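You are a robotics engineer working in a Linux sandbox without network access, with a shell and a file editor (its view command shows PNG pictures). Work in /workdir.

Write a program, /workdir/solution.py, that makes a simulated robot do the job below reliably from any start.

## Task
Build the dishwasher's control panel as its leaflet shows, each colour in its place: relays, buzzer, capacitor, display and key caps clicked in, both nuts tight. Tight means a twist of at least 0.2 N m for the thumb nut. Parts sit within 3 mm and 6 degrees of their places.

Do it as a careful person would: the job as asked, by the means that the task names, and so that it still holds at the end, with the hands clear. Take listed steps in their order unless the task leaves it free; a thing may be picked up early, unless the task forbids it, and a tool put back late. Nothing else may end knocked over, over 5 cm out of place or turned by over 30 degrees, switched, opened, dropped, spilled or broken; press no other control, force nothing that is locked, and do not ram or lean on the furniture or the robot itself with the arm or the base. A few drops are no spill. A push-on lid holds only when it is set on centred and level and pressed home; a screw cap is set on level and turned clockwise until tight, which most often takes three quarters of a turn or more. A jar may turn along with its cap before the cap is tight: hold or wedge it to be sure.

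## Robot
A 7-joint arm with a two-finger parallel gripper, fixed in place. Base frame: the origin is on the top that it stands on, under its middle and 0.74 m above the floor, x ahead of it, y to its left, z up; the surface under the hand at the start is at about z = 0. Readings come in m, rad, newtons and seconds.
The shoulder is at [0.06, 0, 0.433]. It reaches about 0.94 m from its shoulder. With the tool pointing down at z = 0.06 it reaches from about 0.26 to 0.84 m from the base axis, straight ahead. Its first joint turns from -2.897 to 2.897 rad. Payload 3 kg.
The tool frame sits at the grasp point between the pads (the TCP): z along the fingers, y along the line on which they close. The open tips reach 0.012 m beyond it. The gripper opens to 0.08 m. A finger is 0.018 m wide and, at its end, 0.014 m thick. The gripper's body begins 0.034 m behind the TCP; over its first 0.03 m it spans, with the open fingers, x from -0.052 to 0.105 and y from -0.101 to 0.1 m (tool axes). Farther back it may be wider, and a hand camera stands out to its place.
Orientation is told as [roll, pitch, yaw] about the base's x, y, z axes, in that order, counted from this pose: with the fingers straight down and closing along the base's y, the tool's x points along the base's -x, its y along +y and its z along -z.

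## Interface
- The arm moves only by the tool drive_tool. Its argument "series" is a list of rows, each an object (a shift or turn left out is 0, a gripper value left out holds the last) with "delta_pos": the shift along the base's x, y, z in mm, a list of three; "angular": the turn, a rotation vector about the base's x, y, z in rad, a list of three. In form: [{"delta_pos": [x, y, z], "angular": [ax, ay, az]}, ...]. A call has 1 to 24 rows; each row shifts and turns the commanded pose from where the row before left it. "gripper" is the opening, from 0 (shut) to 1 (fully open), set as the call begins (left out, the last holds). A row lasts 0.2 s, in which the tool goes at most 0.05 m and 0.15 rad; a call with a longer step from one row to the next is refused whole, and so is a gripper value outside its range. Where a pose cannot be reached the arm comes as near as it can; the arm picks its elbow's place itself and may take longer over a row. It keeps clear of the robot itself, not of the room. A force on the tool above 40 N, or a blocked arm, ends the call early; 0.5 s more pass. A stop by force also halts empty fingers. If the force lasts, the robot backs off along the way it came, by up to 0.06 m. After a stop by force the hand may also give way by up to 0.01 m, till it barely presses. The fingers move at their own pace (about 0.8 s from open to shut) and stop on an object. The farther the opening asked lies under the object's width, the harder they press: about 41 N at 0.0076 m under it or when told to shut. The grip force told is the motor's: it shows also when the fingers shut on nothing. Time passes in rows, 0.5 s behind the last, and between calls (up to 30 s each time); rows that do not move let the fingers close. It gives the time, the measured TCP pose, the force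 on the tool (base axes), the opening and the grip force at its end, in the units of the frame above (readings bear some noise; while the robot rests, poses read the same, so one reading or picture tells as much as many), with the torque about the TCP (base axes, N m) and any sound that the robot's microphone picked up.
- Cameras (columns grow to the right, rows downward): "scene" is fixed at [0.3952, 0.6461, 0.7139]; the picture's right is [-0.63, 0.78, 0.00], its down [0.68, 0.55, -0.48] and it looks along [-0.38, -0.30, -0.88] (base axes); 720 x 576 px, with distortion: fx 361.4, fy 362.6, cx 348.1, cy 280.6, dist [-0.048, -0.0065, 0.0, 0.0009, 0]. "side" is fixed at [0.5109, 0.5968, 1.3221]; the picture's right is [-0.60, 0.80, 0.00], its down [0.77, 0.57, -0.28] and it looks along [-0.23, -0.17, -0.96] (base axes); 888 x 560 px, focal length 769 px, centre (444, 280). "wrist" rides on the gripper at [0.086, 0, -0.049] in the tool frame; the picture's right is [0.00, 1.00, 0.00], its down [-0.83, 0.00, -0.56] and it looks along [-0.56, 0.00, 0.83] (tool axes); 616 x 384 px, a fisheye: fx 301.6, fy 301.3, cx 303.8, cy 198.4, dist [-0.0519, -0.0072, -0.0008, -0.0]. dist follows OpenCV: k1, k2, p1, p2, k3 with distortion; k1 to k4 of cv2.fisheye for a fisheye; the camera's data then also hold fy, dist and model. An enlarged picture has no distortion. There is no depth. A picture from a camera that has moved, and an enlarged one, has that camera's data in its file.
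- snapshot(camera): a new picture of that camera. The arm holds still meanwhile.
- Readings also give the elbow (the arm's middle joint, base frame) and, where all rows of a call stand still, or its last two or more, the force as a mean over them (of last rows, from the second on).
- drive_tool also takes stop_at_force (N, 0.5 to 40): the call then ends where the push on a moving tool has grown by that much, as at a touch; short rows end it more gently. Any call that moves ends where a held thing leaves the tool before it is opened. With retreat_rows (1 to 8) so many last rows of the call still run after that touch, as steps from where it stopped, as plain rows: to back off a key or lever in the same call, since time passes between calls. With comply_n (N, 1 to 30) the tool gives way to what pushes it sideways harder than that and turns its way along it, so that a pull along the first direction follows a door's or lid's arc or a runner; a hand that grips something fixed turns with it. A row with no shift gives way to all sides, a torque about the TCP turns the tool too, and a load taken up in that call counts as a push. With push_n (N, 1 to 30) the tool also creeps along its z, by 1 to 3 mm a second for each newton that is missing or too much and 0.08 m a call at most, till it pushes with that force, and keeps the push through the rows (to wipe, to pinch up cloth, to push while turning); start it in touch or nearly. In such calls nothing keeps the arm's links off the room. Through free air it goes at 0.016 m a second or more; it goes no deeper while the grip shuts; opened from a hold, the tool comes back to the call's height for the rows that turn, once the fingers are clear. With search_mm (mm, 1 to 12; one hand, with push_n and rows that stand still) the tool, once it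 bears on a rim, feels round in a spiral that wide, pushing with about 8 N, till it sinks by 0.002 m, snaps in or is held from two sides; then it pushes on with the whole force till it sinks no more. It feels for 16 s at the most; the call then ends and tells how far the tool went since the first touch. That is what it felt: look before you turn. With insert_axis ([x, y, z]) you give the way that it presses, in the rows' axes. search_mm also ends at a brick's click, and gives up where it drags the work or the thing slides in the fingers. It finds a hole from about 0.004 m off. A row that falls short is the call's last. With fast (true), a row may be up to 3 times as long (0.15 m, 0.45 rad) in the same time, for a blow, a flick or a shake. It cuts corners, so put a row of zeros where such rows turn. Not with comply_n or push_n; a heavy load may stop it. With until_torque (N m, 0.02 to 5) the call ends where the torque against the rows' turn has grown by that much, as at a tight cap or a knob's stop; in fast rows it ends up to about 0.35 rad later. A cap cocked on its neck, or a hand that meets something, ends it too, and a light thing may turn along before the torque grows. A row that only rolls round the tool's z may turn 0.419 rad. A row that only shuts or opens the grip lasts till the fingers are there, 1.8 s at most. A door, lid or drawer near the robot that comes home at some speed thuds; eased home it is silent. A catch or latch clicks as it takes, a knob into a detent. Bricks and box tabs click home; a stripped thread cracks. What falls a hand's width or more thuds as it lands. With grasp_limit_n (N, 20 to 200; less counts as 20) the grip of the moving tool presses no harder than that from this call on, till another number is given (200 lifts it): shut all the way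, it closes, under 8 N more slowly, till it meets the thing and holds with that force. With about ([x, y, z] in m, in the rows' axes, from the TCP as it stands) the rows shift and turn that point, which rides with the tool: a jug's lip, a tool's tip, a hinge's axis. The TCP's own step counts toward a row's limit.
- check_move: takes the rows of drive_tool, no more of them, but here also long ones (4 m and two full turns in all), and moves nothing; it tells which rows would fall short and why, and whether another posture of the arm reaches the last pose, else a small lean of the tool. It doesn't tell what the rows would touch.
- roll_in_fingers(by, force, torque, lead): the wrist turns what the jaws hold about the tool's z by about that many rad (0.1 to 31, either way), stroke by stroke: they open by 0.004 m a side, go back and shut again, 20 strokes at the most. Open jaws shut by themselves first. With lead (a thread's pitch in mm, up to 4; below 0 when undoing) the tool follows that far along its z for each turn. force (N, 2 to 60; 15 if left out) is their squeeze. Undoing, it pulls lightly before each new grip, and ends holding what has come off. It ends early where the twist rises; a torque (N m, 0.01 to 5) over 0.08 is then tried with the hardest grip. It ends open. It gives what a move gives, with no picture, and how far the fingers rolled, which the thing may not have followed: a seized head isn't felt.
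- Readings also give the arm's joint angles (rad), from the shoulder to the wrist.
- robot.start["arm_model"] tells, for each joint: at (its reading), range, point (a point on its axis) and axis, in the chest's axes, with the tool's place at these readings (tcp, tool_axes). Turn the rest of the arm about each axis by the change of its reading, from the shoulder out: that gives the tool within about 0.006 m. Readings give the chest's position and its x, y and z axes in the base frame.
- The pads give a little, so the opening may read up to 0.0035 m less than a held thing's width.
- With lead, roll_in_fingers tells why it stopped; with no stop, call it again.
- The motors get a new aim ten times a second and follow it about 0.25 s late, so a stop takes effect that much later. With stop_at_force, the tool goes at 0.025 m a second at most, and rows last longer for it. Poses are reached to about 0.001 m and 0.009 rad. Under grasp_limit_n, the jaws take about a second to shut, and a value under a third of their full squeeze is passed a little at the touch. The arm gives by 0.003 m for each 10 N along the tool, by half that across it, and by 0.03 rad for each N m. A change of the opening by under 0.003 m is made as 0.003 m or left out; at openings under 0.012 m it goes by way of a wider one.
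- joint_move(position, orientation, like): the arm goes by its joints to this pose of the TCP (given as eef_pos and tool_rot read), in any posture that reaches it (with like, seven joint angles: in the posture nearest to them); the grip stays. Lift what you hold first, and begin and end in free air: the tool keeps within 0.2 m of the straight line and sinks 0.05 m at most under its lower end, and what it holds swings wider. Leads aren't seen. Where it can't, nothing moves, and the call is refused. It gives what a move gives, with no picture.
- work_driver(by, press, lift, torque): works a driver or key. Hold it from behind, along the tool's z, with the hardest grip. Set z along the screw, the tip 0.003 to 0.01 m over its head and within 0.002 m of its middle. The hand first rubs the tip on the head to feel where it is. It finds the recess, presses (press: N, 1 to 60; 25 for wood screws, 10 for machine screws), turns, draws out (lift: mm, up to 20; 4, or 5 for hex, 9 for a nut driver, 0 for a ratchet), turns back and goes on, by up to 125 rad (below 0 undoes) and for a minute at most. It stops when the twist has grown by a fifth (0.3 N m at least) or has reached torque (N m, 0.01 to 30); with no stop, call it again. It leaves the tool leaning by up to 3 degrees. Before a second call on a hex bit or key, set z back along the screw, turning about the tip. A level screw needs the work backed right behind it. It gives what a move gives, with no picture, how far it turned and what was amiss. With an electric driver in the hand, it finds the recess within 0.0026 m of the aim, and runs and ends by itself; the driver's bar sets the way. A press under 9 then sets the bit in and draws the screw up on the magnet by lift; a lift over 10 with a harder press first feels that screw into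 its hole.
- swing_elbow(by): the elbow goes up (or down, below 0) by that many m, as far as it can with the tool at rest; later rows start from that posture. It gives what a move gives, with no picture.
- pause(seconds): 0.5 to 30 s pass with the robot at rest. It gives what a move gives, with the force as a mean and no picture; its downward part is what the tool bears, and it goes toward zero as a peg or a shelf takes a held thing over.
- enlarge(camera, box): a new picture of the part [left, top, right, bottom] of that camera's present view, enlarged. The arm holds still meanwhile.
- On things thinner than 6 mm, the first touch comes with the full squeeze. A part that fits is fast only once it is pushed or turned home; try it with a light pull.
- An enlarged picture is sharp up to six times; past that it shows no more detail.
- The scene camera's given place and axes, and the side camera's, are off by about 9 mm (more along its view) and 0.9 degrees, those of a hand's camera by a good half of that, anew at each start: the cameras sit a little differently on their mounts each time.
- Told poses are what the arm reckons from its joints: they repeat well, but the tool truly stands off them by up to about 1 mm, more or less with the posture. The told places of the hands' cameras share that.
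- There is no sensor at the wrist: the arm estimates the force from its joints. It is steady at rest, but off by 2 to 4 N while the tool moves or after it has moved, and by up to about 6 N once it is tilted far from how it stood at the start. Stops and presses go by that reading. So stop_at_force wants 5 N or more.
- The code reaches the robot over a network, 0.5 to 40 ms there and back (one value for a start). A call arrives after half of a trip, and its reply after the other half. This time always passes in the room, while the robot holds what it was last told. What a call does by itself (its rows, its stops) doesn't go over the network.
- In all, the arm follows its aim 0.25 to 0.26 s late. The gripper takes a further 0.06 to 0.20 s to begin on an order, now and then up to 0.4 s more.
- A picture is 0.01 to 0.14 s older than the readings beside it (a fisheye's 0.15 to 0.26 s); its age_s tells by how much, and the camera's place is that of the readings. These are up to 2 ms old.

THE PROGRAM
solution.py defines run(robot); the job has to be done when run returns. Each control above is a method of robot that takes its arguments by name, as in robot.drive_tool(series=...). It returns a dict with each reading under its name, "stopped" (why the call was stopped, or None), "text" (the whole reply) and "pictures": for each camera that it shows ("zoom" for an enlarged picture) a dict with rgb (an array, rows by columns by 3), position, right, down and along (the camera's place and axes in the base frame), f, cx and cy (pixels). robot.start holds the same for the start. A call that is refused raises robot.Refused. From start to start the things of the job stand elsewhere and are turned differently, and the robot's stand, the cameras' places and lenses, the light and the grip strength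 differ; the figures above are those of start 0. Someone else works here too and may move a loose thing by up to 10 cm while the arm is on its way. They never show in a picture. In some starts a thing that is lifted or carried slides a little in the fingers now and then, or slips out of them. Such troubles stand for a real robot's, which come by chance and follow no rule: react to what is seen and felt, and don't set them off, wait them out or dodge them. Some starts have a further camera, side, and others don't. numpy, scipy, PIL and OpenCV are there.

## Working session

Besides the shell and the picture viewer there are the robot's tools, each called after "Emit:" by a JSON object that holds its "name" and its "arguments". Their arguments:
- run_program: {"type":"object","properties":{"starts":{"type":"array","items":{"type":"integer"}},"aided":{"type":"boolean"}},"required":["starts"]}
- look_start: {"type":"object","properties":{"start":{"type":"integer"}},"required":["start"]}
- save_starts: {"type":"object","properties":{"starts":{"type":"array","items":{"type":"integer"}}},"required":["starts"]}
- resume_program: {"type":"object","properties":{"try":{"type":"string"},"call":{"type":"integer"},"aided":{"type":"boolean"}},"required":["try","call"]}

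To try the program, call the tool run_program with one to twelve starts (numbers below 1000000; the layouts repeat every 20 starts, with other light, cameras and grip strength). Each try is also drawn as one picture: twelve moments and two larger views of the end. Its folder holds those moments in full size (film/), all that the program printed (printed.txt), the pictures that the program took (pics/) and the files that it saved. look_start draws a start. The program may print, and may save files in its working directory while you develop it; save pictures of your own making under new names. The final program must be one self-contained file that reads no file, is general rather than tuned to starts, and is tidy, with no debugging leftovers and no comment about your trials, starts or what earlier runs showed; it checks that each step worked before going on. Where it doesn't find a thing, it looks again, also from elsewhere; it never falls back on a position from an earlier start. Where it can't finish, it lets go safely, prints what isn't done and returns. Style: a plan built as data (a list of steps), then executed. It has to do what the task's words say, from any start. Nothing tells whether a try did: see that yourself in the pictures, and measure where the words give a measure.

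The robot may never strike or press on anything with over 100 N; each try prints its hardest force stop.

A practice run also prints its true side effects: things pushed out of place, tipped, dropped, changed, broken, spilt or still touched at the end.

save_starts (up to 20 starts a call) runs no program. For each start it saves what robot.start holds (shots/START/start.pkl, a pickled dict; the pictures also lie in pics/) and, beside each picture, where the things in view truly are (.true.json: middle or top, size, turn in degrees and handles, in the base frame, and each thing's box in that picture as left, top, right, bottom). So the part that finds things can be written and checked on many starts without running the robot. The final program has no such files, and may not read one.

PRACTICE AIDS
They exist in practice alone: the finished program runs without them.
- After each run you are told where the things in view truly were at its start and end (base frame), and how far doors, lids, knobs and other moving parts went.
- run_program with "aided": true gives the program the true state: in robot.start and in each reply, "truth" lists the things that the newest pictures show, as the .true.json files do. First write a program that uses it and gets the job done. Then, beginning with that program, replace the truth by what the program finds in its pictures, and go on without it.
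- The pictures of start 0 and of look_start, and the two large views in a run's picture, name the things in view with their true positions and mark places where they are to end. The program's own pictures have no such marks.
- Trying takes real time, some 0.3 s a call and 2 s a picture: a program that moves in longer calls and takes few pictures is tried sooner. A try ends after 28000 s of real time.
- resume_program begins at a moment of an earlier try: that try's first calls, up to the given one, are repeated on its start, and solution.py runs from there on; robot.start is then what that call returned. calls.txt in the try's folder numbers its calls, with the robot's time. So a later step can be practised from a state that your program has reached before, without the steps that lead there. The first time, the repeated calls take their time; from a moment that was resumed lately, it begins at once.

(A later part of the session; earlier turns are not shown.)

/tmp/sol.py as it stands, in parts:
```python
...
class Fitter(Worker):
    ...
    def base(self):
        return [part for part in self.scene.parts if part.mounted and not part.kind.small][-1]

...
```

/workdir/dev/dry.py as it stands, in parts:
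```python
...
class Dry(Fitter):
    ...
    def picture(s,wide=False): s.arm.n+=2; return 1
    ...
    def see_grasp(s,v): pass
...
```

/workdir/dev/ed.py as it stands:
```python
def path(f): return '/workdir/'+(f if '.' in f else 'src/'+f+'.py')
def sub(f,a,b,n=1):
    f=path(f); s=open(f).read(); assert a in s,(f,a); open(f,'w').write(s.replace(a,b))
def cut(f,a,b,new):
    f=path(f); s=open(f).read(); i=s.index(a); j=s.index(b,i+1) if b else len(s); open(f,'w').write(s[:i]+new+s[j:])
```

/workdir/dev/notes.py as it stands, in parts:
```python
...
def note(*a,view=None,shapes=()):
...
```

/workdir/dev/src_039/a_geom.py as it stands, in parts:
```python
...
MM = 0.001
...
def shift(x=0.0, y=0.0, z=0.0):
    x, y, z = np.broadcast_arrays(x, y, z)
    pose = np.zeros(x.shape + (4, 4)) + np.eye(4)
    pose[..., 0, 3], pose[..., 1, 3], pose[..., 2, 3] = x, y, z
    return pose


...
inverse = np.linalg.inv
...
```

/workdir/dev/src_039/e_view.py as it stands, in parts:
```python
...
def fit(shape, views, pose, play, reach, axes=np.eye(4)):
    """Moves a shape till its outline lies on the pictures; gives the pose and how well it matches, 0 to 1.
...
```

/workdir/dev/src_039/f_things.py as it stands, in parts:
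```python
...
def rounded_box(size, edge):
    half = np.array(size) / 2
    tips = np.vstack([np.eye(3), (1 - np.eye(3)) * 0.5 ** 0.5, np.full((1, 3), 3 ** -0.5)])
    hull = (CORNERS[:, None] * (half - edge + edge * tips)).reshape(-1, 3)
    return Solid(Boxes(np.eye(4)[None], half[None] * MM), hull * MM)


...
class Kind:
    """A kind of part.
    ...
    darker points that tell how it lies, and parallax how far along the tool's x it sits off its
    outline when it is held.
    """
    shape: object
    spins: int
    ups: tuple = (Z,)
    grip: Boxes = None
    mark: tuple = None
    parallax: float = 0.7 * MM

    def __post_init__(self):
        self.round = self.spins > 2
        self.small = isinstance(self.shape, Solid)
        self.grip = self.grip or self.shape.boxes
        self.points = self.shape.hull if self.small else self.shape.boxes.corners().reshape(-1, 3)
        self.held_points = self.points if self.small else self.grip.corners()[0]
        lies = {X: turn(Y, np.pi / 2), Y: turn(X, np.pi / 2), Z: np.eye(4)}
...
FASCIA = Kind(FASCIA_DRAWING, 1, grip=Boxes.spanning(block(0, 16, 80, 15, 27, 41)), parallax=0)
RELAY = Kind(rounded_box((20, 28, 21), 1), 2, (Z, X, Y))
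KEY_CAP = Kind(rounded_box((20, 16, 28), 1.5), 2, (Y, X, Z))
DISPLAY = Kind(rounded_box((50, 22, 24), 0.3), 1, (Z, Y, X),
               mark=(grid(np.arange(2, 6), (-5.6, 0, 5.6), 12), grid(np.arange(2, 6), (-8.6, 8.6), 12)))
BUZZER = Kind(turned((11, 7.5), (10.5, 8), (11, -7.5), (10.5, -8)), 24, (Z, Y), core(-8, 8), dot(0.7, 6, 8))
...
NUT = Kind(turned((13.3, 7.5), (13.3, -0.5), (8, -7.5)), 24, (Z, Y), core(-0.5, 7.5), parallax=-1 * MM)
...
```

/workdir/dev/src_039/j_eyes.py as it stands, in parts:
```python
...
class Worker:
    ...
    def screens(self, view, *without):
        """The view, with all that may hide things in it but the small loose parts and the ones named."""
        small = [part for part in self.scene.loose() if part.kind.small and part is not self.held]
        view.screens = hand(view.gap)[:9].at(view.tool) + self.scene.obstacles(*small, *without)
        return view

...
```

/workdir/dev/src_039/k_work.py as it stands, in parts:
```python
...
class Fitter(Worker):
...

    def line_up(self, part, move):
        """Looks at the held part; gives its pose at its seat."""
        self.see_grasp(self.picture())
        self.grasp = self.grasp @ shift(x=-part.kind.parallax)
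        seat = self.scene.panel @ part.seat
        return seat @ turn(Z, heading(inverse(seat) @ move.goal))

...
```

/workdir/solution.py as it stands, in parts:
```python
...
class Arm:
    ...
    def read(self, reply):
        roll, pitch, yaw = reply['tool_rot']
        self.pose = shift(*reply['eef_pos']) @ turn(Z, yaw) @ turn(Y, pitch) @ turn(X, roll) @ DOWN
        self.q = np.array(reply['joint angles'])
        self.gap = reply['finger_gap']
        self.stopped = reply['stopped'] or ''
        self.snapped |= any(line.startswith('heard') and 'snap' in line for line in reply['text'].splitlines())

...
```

```bash
cd /workdir; cat src/h_scene.py; cat dev/t46.py; cat dev/t45.py
```

```text
# ---------------------------------------------------------------- what lies where

@dataclass(eq=False)
class Part:
    name: str
    kind: Kind
    colour: str
    seat: np.ndarray
    pose: np.ndarray = None
    last_place: np.ndarray = None
    sureness: float = 0.0
    pull: float = 12.0
    top_known: bool = False
    tumbled: bool = False
    in_seat: bool = False
    mounted: bool = False

    def lose(self):
        self.pose, self.last_place = None, self.pose[:3, 3] * [1, 1, 0]
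        self.top_known = self.in_seat = False

    def ends_alike(self):
        """Whether nothing tells which end is its top."""
        return self.kind.small and not (self.top_known or self.kind.mark or self.kind is NUT)

    def rests(self):
        """The ways in which it may lie; a nut leaves its usual one only by a fall."""
        return self.kind.rests[:1 if self.kind is NUT and not self.tumbled else None]

    def aloft(self):
        """Whether it lies on something higher than the table."""
        return self.pose is not None and carry(self.pose, self.kind.points)[:, Z].min() > 0.004

    def boxes(self):
        return NOTHING if self.pose is None else self.kind.shape.boxes.at(self.pose)


class Scene:
    """The housing, the room and the parts, as far as they have been seen."""

    def __init__(self, parts):
        self.parts = parts
        self.panel = None
        self.leaflet = None
        self.table_shade = None

    def stand_up(self):
        """The leaflet, which stands behind the housing."""
        if self.leaflet is None:
            return LEAFLET.boxes.grown(0.035).at(self.panel @ LEAFLET_PLACE)
        return LEAFLET.boxes.grown(0.003).at(self.leaflet)

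    def room(self, *without):
        if self.panel is None:
            return STAND
        return sum((part.boxes() for part in self.parts if part.mounted and part not in without),
                   STAND + (HOUSING.boxes + WALLS + OTHER_WORK).at(self.panel) + self.stand_up())

    def obstacles(self, *without):
        return sum((part.boxes().grown(1.5 * MM) for part in self.loose() if part not in without), self.room(*without))

    def ledges(self, place):
        """Points on the things near a place that a falling part may come down on, the nearest first."""
        things = sum((part.boxes() for part in self.parts), STAND[:1] + HOUSING.boxes.at(self.panel))
        steps, heights = np.arange(-150, 151, 10), np.arange(0, 0.102, 0.002)
        spots = place * [1, 1, 0] + grid(steps, steps, 0)
        spots[:, Z] = ((things.distance(spots[:, None] + np.outer(heights, UP)).min(-1) < 0.001) * heights).max(1)
        spots = spots[spots[:, Z] > 0]
        return spots[np.argsort(norm(spots - place))]

    def loose(self):
        return [part for part in self.parts if not part.mounted]

    @staticmethod
    def ease(spots, obstacles):
        """High for places with much room round them and within easy reach."""
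        reach = norm(spots[:, :2] - SHOULDER[:2])
        return np.minimum(obstacles.distance(spots).min(1), 0.13) - 0.6 * np.maximum(abs(reach - 0.46) - 0.08, 0)

    def open_spots(self, part, count=6):
        spots = carry(self.panel, grid(np.arange(-460, 461, 20), np.arange(-180, 301, 20), 10))
        obstacles = self.obstacles(part)
        merit = self.ease(spots, obstacles) - 0.08 * norm(spots - part.pose[:3, 3])
        merit[obstacles.distance(spots).min(1) < norm(part.kind.points).max() + 0.01] = -np.inf
        chosen = []
        while len(chosen) < count and np.isfinite(merit.max()):
            chosen.append(spots[np.argmax(merit)])
            merit[norm(spots - chosen[-1]) < 0.07] = -np.inf
        return np.reshape(chosen, (-1, 3))
exec(open('/workdir/solution.py').read())
import sys,glob,pickle,re
ROWS=[]
for r in sys.argv[2:]:
    panel,_=pickle.load(open(r+'/scene.pkl','rb'))
    L=[l for l in open(r+'/log.txt') if '  grasp' not in l and 'REFUSED' not in l and ' STOP ' not in l]
    for i,l in enumerate(L):
        m=re.match(r'c\d+ #(\d+) in hand (.*?) [\d.]+ \[([^\]]*)\]mm',l)
        if not m or i+1>=len(L) or ' lower ' not in L[i+1] or not re.search(sys.argv[1],m.group(2)): continue
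        d=pickle.load(open(f'{r}/n{int(m.group(1)):03d}.pkl','rb')); name=m.group(2)
        j=i+1; ev=''
        while j<len(L)-1 and (' lower ' in L[j] or ' feel ' in L[j]):
            ev+=('F' if ' feel ' in L[j] else 's' if 'stopped' in L[j] else '.'); last=L[j] if ' lower ' in L[j] else last; j+=1
        ev=ev.rstrip('F')
        e=None if 'TROUBLE' in L[j] else np.array(re.search(r'\[([^\]]*)\]mm',last).group(1).split(),float)[:2]@panel[:2,:2]
        parts=[Part(*s[1:]) for s in PLAN]; sc=Scene(parts); sc.panel=panel; k=[p.name for p in parts].index(name); part=parts[k]
        for p in parts[:k]: p.mounted=True; p.pose=panel@p.seat
        part.pose=d['poses'][0]; base=[p for p in parts[:k] if not p.kind.small][-1]
        v=View(d['picture'],d['tool'],d['gap'],d['correction']); v.screens=hand(d['gap'])[:9].at(d['tool'])+sc.obstacles(base,*[p for p in parts[:k] if not p.kind.small])
        G,mt=fit(base.kind.shape,[v],base.pose,[.002,.002,.0002,0,0,.003],.004,panel)
        S=panel@part.seat; off=(G@inverse(base.pose)@S-S)[:3,3]@panel[:3,:3]*1000
        g=inverse(panel)@d['tool']; ax=g[:2,0]/norm(g[:2,0]); A=np.array([ax,[ax[1],-ax[0]]])
        ROWS.append((r[-3:],name[0],A@off[:2],mt,ev,None if e is None else A@e,np.array(m.group(3).split(),float),g[2,2]))
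pickle.dump(ROWS,open('/tmp/t44.pkl','wb'))
import pickle,numpy as np
np.set_printoptions(precision=2,suppress=True,linewidth=200)
R=pickle.load(open('/tmp/t44.pkl','rb')); print(len(R))
O=np.array([r[2] for r in R]); direct=np.array(['F' not in r[4] and r[5] is not None for r in R]); fail=np.array([r[5] is None for r in R])
print('direct',direct.mean(),'fail',fail.mean(),'mean off',O.mean(0),O.std(0),'match',np.percentile([r[3] for r in R],[0,10,50]))
for ax in (0,1):
    for lo,hi in zip([-9,-1.5,-1,-.5,0,.5,1,1.5],[-1.5,-1,-.5,0,.5,1,1.5,9]):
        s=(O[:,ax]>=lo)&(O[:,ax]<hi)
        if s.any():
            E=np.array([r[5][ax] for r,k,d in zip(R,s,direct) if k and not d and r[5] is not None])
            print('xy'[ax],lo,hi,s.sum(),'direct %.2f fail %.2f'%(direct[s].mean(),fail[s].mean()),'entry after search',len(E),E.mean().round(1) if len(E) else '',E.std().round(1) if len(E) else '')
S=[r for r,d in zip(R,direct) if not d and r[5] is not None]
for ax in (0,1):
    A=np.array([[*r[2],1,*r[6][:1],r[6][2]] for r in S]); b=np.array([r[5][ax] for r in S])
    for cols in ([ax,2],[0,1,2,3,4]):
        x=np.linalg.lstsq(A[:,cols],b,rcond=None)[0]; print('xy'[ax],x,'res',np.std(b-A[:,cols]@x).round(2),'raw',np.sqrt(np.mean(b**2)).round(2))
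```

```bash
cd /workdir; cp -r src dev/src_040pre; PYTHONPATH=dev python3 - <<'E'
from ed import *
sub('k_work','''    def line_up(self, part, move):
        """Looks at the held part; gives its pose at its seat."""
        self.see_grasp(self.picture())
        self.grasp = self.grasp @ shift(x=-part.kind.parallax)
        seat = self.scene.panel @ part.seat
        return seat''','''    def drift(self, view, seat):
        """How far off its place a picture shows a seat, told by the board or fascia that it lies in."""
        *under, base = [part for part in self.scene.parts if part.mounted and not part.kind.small]
        pose, match = fit(base.kind.shape, [self.screens(view, base, *under)], base.pose,
                          [0.002, 0.002, 0.0002, 0, 0, 0.003], 0.004, self.scene.panel)
        note('drift', match, (pose @ inverse(base.pose) @ seat - seat)[:2, 3] * 1000)
        return (pose @ inverse(base.pose) @ seat - seat)[:2, 3] * (match > 0.4)

    def line_up(self, part, move):
        """Looks at the held part; gives its pose at its seat."""
        view, seat = self.picture(), self.scene.panel @ part.seat
        self.see_grasp(view)
        if part.kind.small and part.kind is not NUT:
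            part.pose = shift(*-self.drift(view, seat)) @ part.pose
        self.grasp = inverse(part.pose) @ self.arm.pose @ shift(x=-part.kind.parallax)
        return seat''')
sub('f_things','RELAY = Kind(rounded_box((20, 28, 21), 1), 2, (Z, X, Y))','RELAY = Kind(rounded_box((20, 28, 21), 1), 2, (Z, X, Y), parallax=0.7 * MM)')
sub('f_things','''DISPLAY = Kind(rounded_box((50, 22, 24), 0.3), 1, (Z, Y, X),
''','''DISPLAY = Kind(rounded_box((50, 22, 24), 0.3), 1, (Z, Y, X), parallax=0.7 * MM,
''')
sub('f_things','    parallax: float = 0.7 * MM','    parallax: float = 1.1 * MM')
E
cat dev/dry.py | head -60; cat dev/show.sh; cat dev/notes.py | head -80
```

```text
exec(open('/workdir/solution.py').read()+open('/workdir/dev/data.py').read()+open('/workdir/dev/lay.py').read())
import time,os,traceback
NOTE={'t0':0}; LOG=[]; SLIP=float(os.environ.get('SLIP',0))
def note(*a,**k):
    if a[0]=='TROUBLE':
        LOG.append('!'+a[1])
        if 'could not be brought' in a[1] and sum('could not be brought' in x for x in LOG)>=int(os.environ.get('GIVEUP',1)): raise GiveUp
_print=print
def print(*a,**k):
    if str(a[0]).startswith('Setback'): note('TROUBLE',a[0][9:])
    else: _print(*a,**k)
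class GiveUp(Exception): pass
def attempt_(*a):
    try: return attempt(*a)
    except GiveUp: return False
def truth_of(*a): return ''
def dump_fallen(*a): pass
_lose=Part.lose
def lose(s): s.saved=s.pose; _lose(s)
Part.lose=lose
class DryArm:
    def __init__(s,q): s.q=q; s.pose=s.aim=tool_pose(q); s.gap=.08; s.stopped=''; s.snapped=False; s.force=0; s.want=0; s.n=0
    def swing(s,q): s.q=q; s.pose=s.aim=tool_pose(q); s.n+=1; return True
    def slide(s,goal,*a,**k):
        q=follow(s.q,goal); s.n+=1
        if q is None:
            LOG.append('UN:%s %s'%(sys._getframe(2).f_code.co_name,np.argmin(joint_room(s.q))+1)); Q=postures_for(goal); q=Q[np.argmin(norm(Q-s.q))] if len(Q) else s.q
        s.q=q; s.pose=s.aim=goal; return True
    def can_slide(s,*g): return follow(s.q,g[-1]) is not None
    def jaws(s,o): s.gap=o or s.want; s.n+=1
    def call(s,*a,**k): s.n+=1
def scatter(f,part,pose,rng,reach=.1,tumble=True):
    for _ in range(200):
        a=rng.uniform(0,7); r=rng.uniform(0,reach)
        rest=part.kind.rests[rng.integers(len(part.kind.rests)) if tumble and rng.random()<.5 else 0]
        p=shift(pose[0,3]+r*np.cos(a),pose[1,3]+r*np.sin(a))@turn(Z,rng.uniform(0,7) if part.kind.small else heading(pose)+rng.normal()*.2)@rest
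        if part.kind.shape.boxes.clearance(p[None],f.scene.obstacles(part)+HOUSING_BULK.at(f.scene.panel)+(Boxes.spanning((-200,156,-139,223,0,100)) if part.kind.small else NOTHING))[0]>.002: return p
    return pose
_route=route
def route(*a):
    r=_route(*a)
    if r is None: pickle.dump(a,open('/tmp/route_%d.pkl'%len(glob.glob('/tmp/route_*')),'wb'))
    return r
class Dry(Fitter):
    def __init__(s,parts,P,rng):
        s.arm=DryArm(np.array([np.arctan2(P[1,3],P[0,3]-.06),0,0,2.1,0,.8,.0])); s.scene=Scene(parts); s.planner=Planner(s.scene,s.arm); s.rng=rng
        s.held=s.grasp=s.width=s.lie=s.way_out=None; s.scene.panel=P; s.scene.leaflet=P@LEAFLET_PLACE
        s.lens=shift(.086,0,-.049); s.lens[:3,:3]=np.array([[0,1,0],[-.83,0,-.56],[-.56,0,.83]]).T; u,_,v=np.linalg.svd(s.lens[:3,:3]); s.lens[:3,:3]=u@v
    def picture(s,wide=False): s.arm.n+=2; return 1
    def refit(s,p): return True
    def search_ledges(s,*a): pass
    def see_grasp(s,v): pass
    def find_small(s,*a,**k): return []
    def inspect(s,p,play): return p.pose
    def search(s,place,d,side=0):
        if not s.look_at(place,d,side,.3): LOG.append('NOLOOK')
        for p in s.scene.loose():
            if p.pose is None: p.pose=p.saved
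    def twist(s,part,start,angle,*a):
        s.arm.slide(start@turn(Z,angle/2)); s.arm.slide(start@turn(Z,angle)); s.arm.slide(start@turn(Z,angle/2)); s.arm.slide(start); return True
show () 
{ 
    awk -v a=$2 -v b=$3 '{n=substr($1,2)+0} n>=a&&n<=b' runs/${R:-032}_start$1/log.txt | grep -v "REFUSED\|  grasp\|  fallen" | sed -E 's/ +/ /g; s/\[ /[/g; s/ \]/]/g; s/-?0\. /0 /g; s/-?0\.\]/0]/g; s/stopped in row/row/; s/the force on the tool/F/' | cut -c1-${4:-150}
}
import pickle,time,os,re
np.set_printoptions(precision=1,suppress=True,linewidth=200)
NOTE={'n':0,'f':None,'t0':time.time()}
def _fmt(v):
    if isinstance(v,tuple) and len(v)==2 and isinstance(v[0],np.ndarray): return f'{v[0]*1000}mm {v[1]/DEG}deg'
    if isinstance(v,(float,np.floating)): return '%.4g'%v
    if isinstance(v,str) and len(v)>150: return ' | '.join(l for l in v.split('\n') if not re.match(r'(time_s|eef_pos|tool_rot|finger_gap|grasp_force|joint angles|elbow|chest|truth)',l))[:600]
    return str(v)
def note(*a,view=None,shapes=()):
    f=NOTE['f']; tag=''
    if view is not None:
        NOTE['n']+=1; tag='#%d'%NOTE['n']; im=view.picture['rgb'].copy()
        for shape,pose in shapes:
            if isinstance(shape,Solid): cv2.polylines(im,[np.rint(cv2.convexHull(view.project(carry(pose,shape.hull)).astype(np.float32)).clip(-9999,9999)*16).astype(np.int32)],True,(255,0,255),1,cv2.LINE_AA,4)
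            else:
                P=carry(pose,shape.edges[:,:3]); P=P[view.sees(P)&~shape.boxes.at(pose).hide(P,view.eye)]
                for p in view.project(P): cv2.circle(im,np.rint(p).astype(int).tolist(),1,(255,0,255),-1)
        cv2.putText(im,tag+' '+' '.join(map(_fmt,a[:3]))[:50],(4,16),0,.6,(0,255,255),1)
        cv2.imwrite('n%03d.jpg'%NOTE['n'],im[:,:,::-1])
        pickle.dump(dict(a=a,picture=view.picture,tool=view.tool,gap=view.gap,correction=f.correction,screens=(view.screens.poses,view.screens.halves),poses=[p for s,p in shapes],truth=NOTE.get('truth'),table=f.scene.table_shade),open('n%03d.pkl'%NOTE['n'],'wb'))
    with open('log.txt','a') as o: o.write(f'c{NOTE["calls"]} {tag} '+' '.join(map(_fmt,a))+'\n')
def start_notes(f):
    NOTE['f']=f; NOTE['calls']=0; old=f.arm.call
    def call(control,**k):
        q0=f.arm.q; r=old(control,**k); NOTE['calls']+=1; NOTE['last']=r
        if control in ('joint_move','drive_tool'):
            with open('moves.txt','a') as o: o.write(repr((NOTE['calls'],control,q0.tolist(),f.arm.q.tolist(),np.round(k.get('like',0),3).tolist(),f.arm.gap))+'\n')
        if r.get('pictures'): NOTE['truth']=r.get('truth')
        if r.get('stopped') and 'as much as was asked' not in r['stopped'] and 'it sank' not in r['stopped'] and 'torque grew' not in r['stopped']: note('STOP',control,r['stopped'][:140],f.arm.force)
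        if 'heard' in r['text'] and r.get('heard')!='snap': note('HEARD',control,r.get('heard'))
        return r
    f.arm.call=call
    import builtins
    globals()['print']=lambda *a: (builtins.print(*a),note('TROUBLE' if 'Setback' in a[0] else 'PRINT',*a,'%.0fs'%(time.time()-NOTE['t0'])))
def after_survey(f):
    s=f.scene
    pickle.dump((s.panel,s.leaflet),open('scene.pkl','wb'))
    note('survey',s.panel[:3,3]*1000,heading(s.panel)/DEG,between(np.eye(4),f.correction),[p.name for p in s.parts if p.pose is None],'%.0fs'%(time.time()-NOTE['t0']))
def truth_of(f,part):
    return ''
    r=f.arm.call('snapshot',camera='wrist')
    return str([(t['name'],t['centre'],t['yaw'],t.get('tilt')) for t in r['truth'] if norm(np.array(t['centre'][:2])-part.pose[:2,3])<.02 and 'board' not in t['name'] and 'fascia' not in t['name']])
def dump_fallen(part,views,spots,pose):
    f=NOTE['f']; NOTE['k']=NOTE.get('k',0)+1
    pickle.dump(dict(name=part.name,spots=spots,pose=pose,truth=NOTE.get('truth'),table=f.scene.table_shade,correction=f.correction,panel=f.scene.panel,parts=[(p.name,p.pose,p.mounted) for p in f.scene.parts],views=[(v.picture,v.tool,v.gap,v.screens.poses,v.screens.halves) for v in views]),open('f%03d.pkl'%NOTE['k'],'wb'))
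    if views: note('ledge',part.name,NOTE['k'],None if pose is None else pose[:3,3]*1000,view=views[0],shapes=[] if pose is None else [(part.kind.shape,pose)])
```

```bash
cd /workdir; export OMP_NUM_THREADS=1 OPENBLAS_NUM_THREADS=1; sed -i 's/    def see_grasp(s,v): pass/    def see_grasp(s,v): pass\n    def drift(s,v,seat): return np.zeros(2)/' dev/dry.py; python3 dev/build.py dev/notes.py; python3 -c "
import ast;ast.parse(open('solution.py').read())"; grep -n "def fit" -A42 src/e_view.py src/g_find.py | head -80
```

```text
2167 lines
src/e_view.py:217:def fit(shape, views, pose, play, reach, axes=np.eye(4)):
src/e_view.py-218-    """Moves a shape till its outline lies on the pictures; gives the pose and how well it matches, 0 to 1.
src/e_view.py-219-
src/e_view.py-220-    play is how far the pose may be off, as shifts along and turns about the given axes.
src/e_view.py-221-    """
src/e_view.py-222-    play = np.maximum(play, 1e-6)
src/e_view.py-223-    pivot = shift(*pose[:3, 3]) @ shift(*-axes[:3, 3]) @ axes
src/e_view.py-224-    placed = lambda six: pivot @ nudge(six) @ inverse(pivot) @ pose
src/e_view.py-225-    chance = np.random.default_rng(0)
src/e_view.py-226-    total, spread = np.zeros(6), play
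src/e_view.py-227-    finest = max(0.8 * MM, 2 / max(view.scale(pose[:3, 3]) for view in views))
src/e_view.py-228-    for stage in [reach, *(r for r in reach * 0.5 ** np.arange(6) if r > finest), finest, finest]:
src/e_view.py-229-        traces = [t for t in (shape.trace(view, placed(total), stage) for view in views) if t]
src/e_view.py-230-        if not traces:
src/e_view.py-231-            return pose, 0.0
src/e_view.py-232-        jacobian = slopes(lambda six: np.concatenate([t.moved(placed(total + six)) for t in traces]), 6)[1]
src/e_view.py-233-        pixel_stage = stage * traces[0].view.scale(pose[:3, 3])
src/e_view.py-234-        if stage > finest:
src/e_view.py-235-            steps = chance.normal(size=(1500, 6)) * spread * chance.choice([0.3, 1.0], (1500, 1))
src/e_view.py-236-            moves = np.split(steps @ jacobian.T, np.cumsum([len(t.points) for t in traces]), 1)
src/e_view.py-237-            score = sum(t.scores[np.arange(len(t.points)), np.rint(m - t.offsets[0]).astype(int).clip(
src/e_view.py-238-                0, len(t.offsets) - 1)].sum(1) for t, m in zip(traces, moves)) / len(jacobian)
src/e_view.py-239-            total = total + steps[np.argmax(score - 0.004 * (((total + steps) / play) ** 2).sum(1))]
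src/e_view.py-240-            spread = spread * 0.6
src/e_view.py-241-        else:
src/e_view.py-242-            misses, weights = np.concatenate([t.peaks(pixel_stage) for t in traces], 1)
src/e_view.py-243-            total = total + robust_step(misses, jacobian, weights, pixel_stage / 2, play, total)
src/e_view.py-244-    return placed(total), float(np.mean(np.exp(-(2 * misses / pixel_stage) ** 2) * np.minimum(weights / 0.35, 1)))
```

Emit:
{"name": "run_program", "arguments": {"starts": [123,102,128,134,137,138], "aided": true}}

```text
start 123: the program ran to its end; ended at 2367 s after 1599 calls; force stops 2, the hardest at 40 N; side effects: none; picture: runs/040_start123/film.png
truly, at the start (base frame, m): circuit board middle [0.276, 0.069, 0.012], turned 156.0 degrees; panel fascia middle [-0.125, -0.333, 0.021], turned -158.0 degrees; black relay middle [0.538, -0.115, 0.011], turned -130.0 degrees; blue relay middle [0.474, 0.068, 0.011], turned -71.0 degrees; orange relay middle [0.531, -0.045, 0.011], turned -5.0 degrees; display module middle [0.301, -0.243, 0.012], turned -91.0 degrees; round buzzer middle [0.554, 0.016, 0.008], turned -166.0 degrees; brown capacitor middle [0.417, -0.021, 0.007], turned -125.0 degrees; red key cap middle [0.321, -0.172, 0.008], turned 44.0 degrees; white key cap middle [0.16, -0.38, 0.008], turned 76.0 degrees; yellow key cap middle [0.091, -0.454, 0.008], turned 144.0 degrees; purple key cap middle [0.091, -0.365, 0.008], turned 179.0 degrees; green key cap middle [0.053, -0.544, 0.008], turned -15.0 degrees; thumb nut middle [0.247, -0.281, 0.008], turned -71.0 degrees; thumb nut middle [-0.047, -0.476, 0.008], turned -99.0 degrees; panel leaflet middle [0.404, -0.404, 0.133], turned -135.0 degrees
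truly, at the end (base frame, m): circuit board middle [0.172, -0.171, 0.03], turned -135.0 degrees; panel fascia middle [0.172, -0.171, 0.045], turned -135.0 degrees; black relay middle [0.253, -0.12, 0.031], turned -135.0 degrees; orange relay middle [0.211, -0.162, 0.031], turned 45.0 degrees; display module middle [0.207, -0.104, 0.033], turned -135.0 degrees; red key cap middle [0.171, -0.139, 0.047], turned 45.0 degrees; white key cap middle [0.15, -0.16, 0.047], turned -135.0 degrees; yellow key cap middle [0.129, -0.182, 0.047], turned 47.0 degrees; purple key cap middle [0.107, -0.203, 0.047], turned 47.0 degrees; green key cap middle [0.086, -0.224, 0.047], turned -133.0 degrees; thumb nut middle [0.101, -0.268, 0.057], turned 143.0 degrees; thumb nut middle [0.252, -0.086, 0.058], turned 124.0 degrees; panel leaflet middle [0.405, -0.405, 0.133], turned -135.0 degrees
Setback: the white key cap does not click in this way round.
Setback: the yellow key cap does not click in this way round.
Setback: the yellow key cap slipped out of the fingers.
Setback: the yellow key cap slipped out of the fingers.
Setback: the yellow key cap slipped out of the fingers.
Setback: the yellow key cap slipped out of the fingers.
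Setback: the yellow key cap does not click in this way round.
Setback: the purple key cap does not click in this way round.
Setback: the purple key cap slipped out of the fingers.
The control panel is built.

start 102: the program ran to its end; ended at 2608 s after 1852 calls; force stops 3, the hardest at 47 N; side effects: none; picture: runs/040_start102/film.png
truly, at the start (base frame, m): circuit board middle [0.282, 0.623, 0.012], turned -101.0 degrees; panel fascia middle [0.218, -0.089, 0.021], turned -84.0 degrees; black relay middle [0.081, 0.359, 0.011], turned -66.0 degrees; blue relay middle [0.206, 0.454, 0.011], turned -39.0 degrees; orange relay middle [0.401, 0.697, 0.011], turned -67.0 degrees; display module middle [0.434, 0.226, 0.012], turned -68.0 degrees; round buzzer middle [0.461, 0.647, 0.008], turned -163.0 degrees; brown capacitor middle [0.458, 0.51, 0.007], turned 53.0 degrees; red key cap middle [0.347, 0.004, 0.008], turned -167.0 degrees; white key cap middle [0.346, -0.084, 0.008], turned -129.0 degrees; yellow key cap middle [0.369, 0.447, 0.008], turned 97.0 degrees; purple key cap middle [0.369, 0.199, 0.008], turned -137.0 degrees; green key cap middle [0.366, 0.148, 0.008], turned -98.0 degrees; thumb nut middle [0.423, -0.027, 0.008], turned -109.0 degrees; thumb nut middle [0.42, 0.04, 0.008], turned 168.0 degrees; panel leaflet middle [0.572, 0.25, 0.133], turned -90.0 degrees
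truly, at the end (base frame, m): circuit board middle [0.244, 0.25, 0.03], turned -90.0 degrees; panel fascia middle [0.243, 0.25, 0.044], turned -90.0 degrees; black relay middle [0.265, 0.344, 0.031], turned -90.0 degrees; blue relay middle [0.265, 0.314, 0.031], turned 90.0 degrees; orange relay middle [0.265, 0.284, 0.031], turned 90.0 degrees; display module middle [0.221, 0.322, 0.033], turned -90.0 degrees; round buzzer middle [0.264, 0.204, 0.029], turned -43.0 degrees; brown capacitor middle [0.264, 0.167, 0.031], turned 176.0 degrees; red key cap middle [0.221, 0.272, 0.047], turned -90.0 degrees; white key cap middle [0.221, 0.242, 0.047], turned 91.0 degrees; yellow key cap middle [0.22, 0.212, 0.047], turned -91.0 degrees; purple key cap middle [0.22, 0.182, 0.047], turned 90.0 degrees; green key cap middle [0.22, 0.152, 0.047], turned 89.0 degrees; thumb nut middle [0.261, 0.132, 0.057], turned 148.0 degrees; thumb nut middle [0.239, 0.368, 0.057], turned 74.0 degrees; panel leaflet middle [0.572, 0.25, 0.133], turned -90.0 degrees
Setback: the red key cap does not click in this way round.
Setback: the white key cap does not click in this way round.
Setback: the yellow key cap does not click in this way round.
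Setback: the yellow key cap slipped out of the fingers.
Setback: the yellow key cap slipped out of the fingers.
Setback: the yellow key cap slipped out of the fingers.
Setback: the purple key cap does not click in this way round.
Setback: the purple key cap slipped out of the fingers.
Setback: the purple key cap does not click in this way round.
Setback: the green key cap does not click in this way round.
Setback: the arm cannot go down there.
Setback: the arm cannot go down there.
The control panel is built.

start 128: the program ran to its end; ended at 1888 s after 1260 calls; force stops 3, the hardest at 40 N; side effects: none; picture: runs/040_start128/film.png
truly, at the start (base frame, m): circuit board middle [0.274, 0.129, 0.012], turned -11.0 degrees; panel fascia middle [-0.137, -0.333, 0.021], turned -146.0 degrees; black relay middle [0.385, -0.173, 0.011], turned 128.0 degrees; blue relay middle [0.438, -0.042, 0.011], turned -81.0 degrees; orange relay middle [0.485, 0.046, 0.011], turned -171.0 degrees; display module middle [0.259, -0.241, 0.012], turned 37.0 degrees; round buzzer middle [0.329, -0.184, 0.008], turned 178.0 degrees; brown capacitor middle [0.407, -0.078, 0.007], turned -168.0 degrees; red key cap middle [-0.051, -0.515, 0.008], turned 168.0 degrees; white key cap middle [0.179, -0.308, 0.008], turned -160.0 degrees; yellow key cap middle [0.034, -0.383, 0.008], turned -133.0 degrees; purple key cap middle [0.24, -0.355, 0.008], turned -152.0 degrees; green key cap middle [0.115, -0.508, 0.008], turned -108.0 degrees; thumb nut middle [0.19, -0.573, 0.008], turned 1.0 degrees; thumb nut middle [0.129, -0.346, 0.008], turned 60.0 degrees; panel leaflet middle [0.404, -0.404, 0.133], turned -135.0 degrees
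truly, at the end (base frame, m): circuit board middle [0.171, -0.172, 0.03], turned -135.0 degrees; panel fascia middle [0.171, -0.172, 0.045], turned -135.0 degrees; display module middle [0.205, -0.105, 0.033], turned -135.0 degrees; red key cap middle [0.17, -0.14, 0.047], turned -135.0 degrees; white key cap middle [0.149, -0.161, 0.047], turned 44.0 degrees; yellow key cap middle [0.128, -0.182, 0.047], turned 45.0 degrees; purple key cap middle [0.106, -0.204, 0.047], turned -137.0 degrees; green key cap middle [0.085, -0.225, 0.047], turned -135.0 degrees; thumb nut middle [0.101, -0.268, 0.057], turned -141.0 degrees; thumb nut middle [0.252, -0.086, 0.058], turned -45.0 degrees; panel leaflet middle [0.404, -0.404, 0.133], turned -135.0 degrees
Setback: the red key cap slipped out of the fingers.
Setback: the red key cap slipped out of the fingers.
Setback: the white key cap does not click in this way round.
Setback: the purple key cap slipped out of the fingers.
The control panel is built.

start 134: the program ran to its end; ended at 3092 s after 2118 calls; force stops 1, the hardest at 40 N; side effects: none; picture: runs/040_start134/film.png
truly, at the start (base frame, m): circuit board middle [0.301, 0.17, 0.012], turned -129.0 degrees; panel fascia middle [-0.047, -0.287, 0.021], turned -118.0 degrees; black relay middle [0.454, -0.043, 0.011], turned 97.0 degrees; blue relay middle [0.541, 0.23, 0.011], turned -102.0 degrees; orange relay middle [0.566, -0.046, 0.011], turned -139.0 degrees; display module middle [0.5, -0.023, 0.012], turned -51.0 degrees; round buzzer middle [0.423, -0.088, 0.008], turned -56.0 degrees; brown capacitor middle [0.457, -0.164, 0.007], turned 176.0 degrees; red key cap middle [0.12, -0.524, 0.008], turned -43.0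 degrees; white key cap middle [0.155, -0.453, 0.008], turned -57.0 degrees; yellow key cap middle [0.255, -0.217, 0.008], turned 140.0 degrees; purple key cap middle [0.344, -0.205, 0.008], turned -142.0 degrees; green key cap middle [0.193, -0.291, 0.008], turned 107.0 degrees; thumb nut middle [0.213, -0.391, 0.008], turned -95.0 degrees; thumb nut middle [0.139, -0.268, 0.008], turned -141.0 degrees; panel leaflet middle [0.475, -0.334, 0.133], turned -135.0 degrees
truly, at the end (base frame, m): circuit board middle [0.242, -0.101, 0.03], turned -135.0 degrees; panel fascia middle [0.242, -0.101, 0.045], turned -135.0 degrees; blue relay middle [0.302, -0.07, 0.031], turned -135.0 degrees; orange relay middle [0.281, -0.092, 0.031], turned 45.0 degrees; display module middle [0.276, -0.034, 0.033], turned -135.0 degrees; red key cap middle [0.241, -0.069, 0.047], turned 45.0 degrees; white key cap middle [0.22, -0.09, 0.047], turned -135.0 degrees; yellow key cap middle [0.199, -0.111, 0.047], turned 46.0 degrees; purple key cap middle [0.177, -0.133, 0.047], turned -135.0 degrees; green key cap middle [0.156, -0.154, 0.047], turned 45.0 degrees; thumb nut middle [0.172, -0.197, 0.057], turned 116.0 degrees; thumb nut middle [0.323, -0.015, 0.058], turned 83.0 degrees; panel leaflet middle [0.476, -0.334, 0.133], turned -135.0 degrees
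Setback: the capacitor slipped out of the fingers.
Setback: the yellow key cap does not click in this way round.
Setback: the yellow key cap slipped out of the fingers.
Setback: the yellow key cap does not click in this way round.
Setback: the yellow key cap slipped out of the fingers.
Setback: the yellow key cap slipped out of the fingers.
Setback: the yellow key cap does not click in this way round.
Setback: the yellow key cap slipped out of the fingers.
Setback: the purple key cap does not click in this way round.
Setback: the hand met something on its way to the purple key cap.
Setback: the purple key cap does not click in this way round.
Setback: the green key cap does not click in this way round.
Setback: the green key cap slipped out of the fingers.
Setback: the green key cap does not click in this way round.
Setback: the green key cap slipped out of the fingers.
Setback: the green key cap slipped out of the fingers.
The control panel is built.

start 137: the program ran to its end; ended at 2332 s after 1667 calls; force stops 1, the hardest at 40 N; side effects: none; picture: runs/040_start137/film.png
truly, at the start (base frame, m): circuit board middle [0.277, 0.013, 0.012], turned 136.0 degrees; panel fascia middle [-0.202, -0.374, 0.021], turned -159.0 degrees; black relay middle [0.433, -0.195, 0.011], turned -127.0 degrees; blue relay middle [0.298, -0.299, 0.011], turned 28.0 degrees; orange relay middle [0.488, -0.082, 0.011], turned -8.0 degrees; display module middle [0.315, -0.21, 0.012], turned -9.0 degrees; round buzzer middle [0.251, -0.255, 0.008], turned 46.0 degrees; red key cap middle [0.116, -0.431, 0.008], turned 35.0 degrees; white key cap middle [0.0, -0.706, 0.008], turned -155.0 degrees; yellow key cap middle [-0.012, -0.183, 0.008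], turned 17.0 degrees; purple key cap middle [0.184, -0.436, 0.008], turned 153.0 degrees; green key cap middle [0.228, -0.305, 0.008], turned 169.0 degrees; thumb nut middle [0.198, -0.35, 0.008], turned -175.0 degrees; thumb nut middle [0.047, -0.534, 0.008], turned -102.0 degrees; panel leaflet middle [0.333, -0.475, 0.133], turned -135.0 degrees
truly, at the end (base frame, m): circuit board middle [0.1, -0.242, 0.03], turned -135.0 degrees; panel fascia middle [0.101, -0.242, 0.045], turned -135.0 degrees; black relay middle [0.182, -0.191, 0.031], turned 45.0 degrees; blue relay middle [0.161, -0.212, 0.031], turned 45.0 degrees; orange relay middle [0.139, -0.233, 0.031], turned 45.0 degrees; display module middle [0.135, -0.175, 0.033], turned -135.0 degrees; red key cap middle [0.1, -0.21, 0.047], turned 45.0 degrees; white key cap middle [0.078, -0.232, 0.047], turned -134.0 degrees; yellow key cap middle [0.057, -0.253, 0.047], turned -135.0 degrees; purple key cap middle [0.036, -0.274, 0.047], turned -135.0 degrees; green key cap middle [0.015, -0.295, 0.047], turned -135.0 degrees; thumb nut middle [0.182, -0.156, 0.058], turned 56.0 degrees; thumb nut middle [0.03, -0.339, 0.057], turned 110.0 degrees; panel leaflet middle [0.334, -0.479, 0.133], turned -135.0 degrees
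Setback: the black relay does not click in this way round.
Setback: the black relay does not click in this way round.
Setback: the red key cap slipped out of the fingers.
Setback: the yellow key cap slipped out of the fingers.
Setback: the yellow key cap does not click in this way round.
Setback: the purple key cap slipped out of the fingers.
Setback: the green key cap slipped out of the fingers.
Setback: the green key cap does not click in this way round.
The control panel is built.

start 138: the program ran to its end; ended at 2586 s after 1795 calls; force stops 3, the hardest at 52 N; side effects: none; picture: runs/040_start138/film.png
truly, at the start (base frame, m): circuit board middle [0.247, 0.072, 0.012], turned -29.0 degrees; panel fascia middle [-0.098, -0.3, 0.021], turned -118.0 degrees; black relay middle [0.301, -0.261, 0.011], turned -177.0 degrees; blue relay middle [0.501, -0.036, 0.011], turned -123.0 degrees; orange relay middle [0.272, -0.216, 0.011], turned 49.0 degrees; display module middle [0.51, 0.027, 0.012], turned -52.0 degrees; round buzzer middle [0.438, 0.132, 0.008], turned -150.0 degrees; brown capacitor middle [0.45, -0.142, 0.007], turned -124.0 degrees; red key cap middle [0.039, -0.533, 0.008], turned 92.0 degrees; white key cap middle [0.034, -0.411, 0.008], turned -163.0 degrees; yellow key cap middle [0.15, -0.334, 0.008], turned -139.0 degrees; purple key cap middle [0.189, -0.388, 0.008], turned 90.0 degrees; green key cap middle [0.004, -0.456, 0.008], turned -50.0 degrees; thumb nut middle [0.195, -0.577, 0.008], turned 38.0 degrees; thumb nut middle [0.21, -0.311, 0.008], turned -145.0 degrees; panel leaflet middle [0.404, -0.404, 0.133], turned -135.0 degrees
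truly, at the end (base frame, m): circuit board middle [0.171, -0.172, 0.03], turned -135.0 degrees; panel fascia middle [0.171, -0.172, 0.045], turned -135.0 degrees; black relay middle [0.252, -0.12, 0.031], turned 45.0 degrees; blue relay middle [0.231, -0.141, 0.031], turned 45.0 degrees; orange relay middle [0.21, -0.163, 0.031], turned 45.0 degrees; display module middle [0.206, -0.105, 0.033], turned -135.0 degrees; red key cap middle [0.17, -0.14, 0.047], turned 45.0 degrees; white key cap middle [0.149, -0.161, 0.047], turned -135.0 degrees; yellow key cap middle [0.128, -0.182, 0.047], turned 44.0 degrees; purple key cap middle [0.107, -0.204, 0.047], turned 46.0 degrees; green key cap middle [0.085, -0.225, 0.047], turned -134.0 degrees; thumb nut middle [0.101, -0.268, 0.057], turned -105.0 degrees; thumb nut middle [0.252, -0.086, 0.058], turned 85.0 degrees; panel leaflet middle [0.406, -0.406, 0.133], turned -136.0 degrees
Setback: the fascia is stuck.
Setback: the red key cap does not click in this way round.
Setback: the white key cap does not click in this way round.
Setback: the yellow key cap does not click in this way round.
Setback: the purple key cap does not go into its place.
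Setback: the purple key cap does not go into its place.
Setback: the purple key cap does not go into its place.
Setback: the purple key cap does not go into its place.
Setback: the purple key cap does not click in this way round.
The control panel is built.
```

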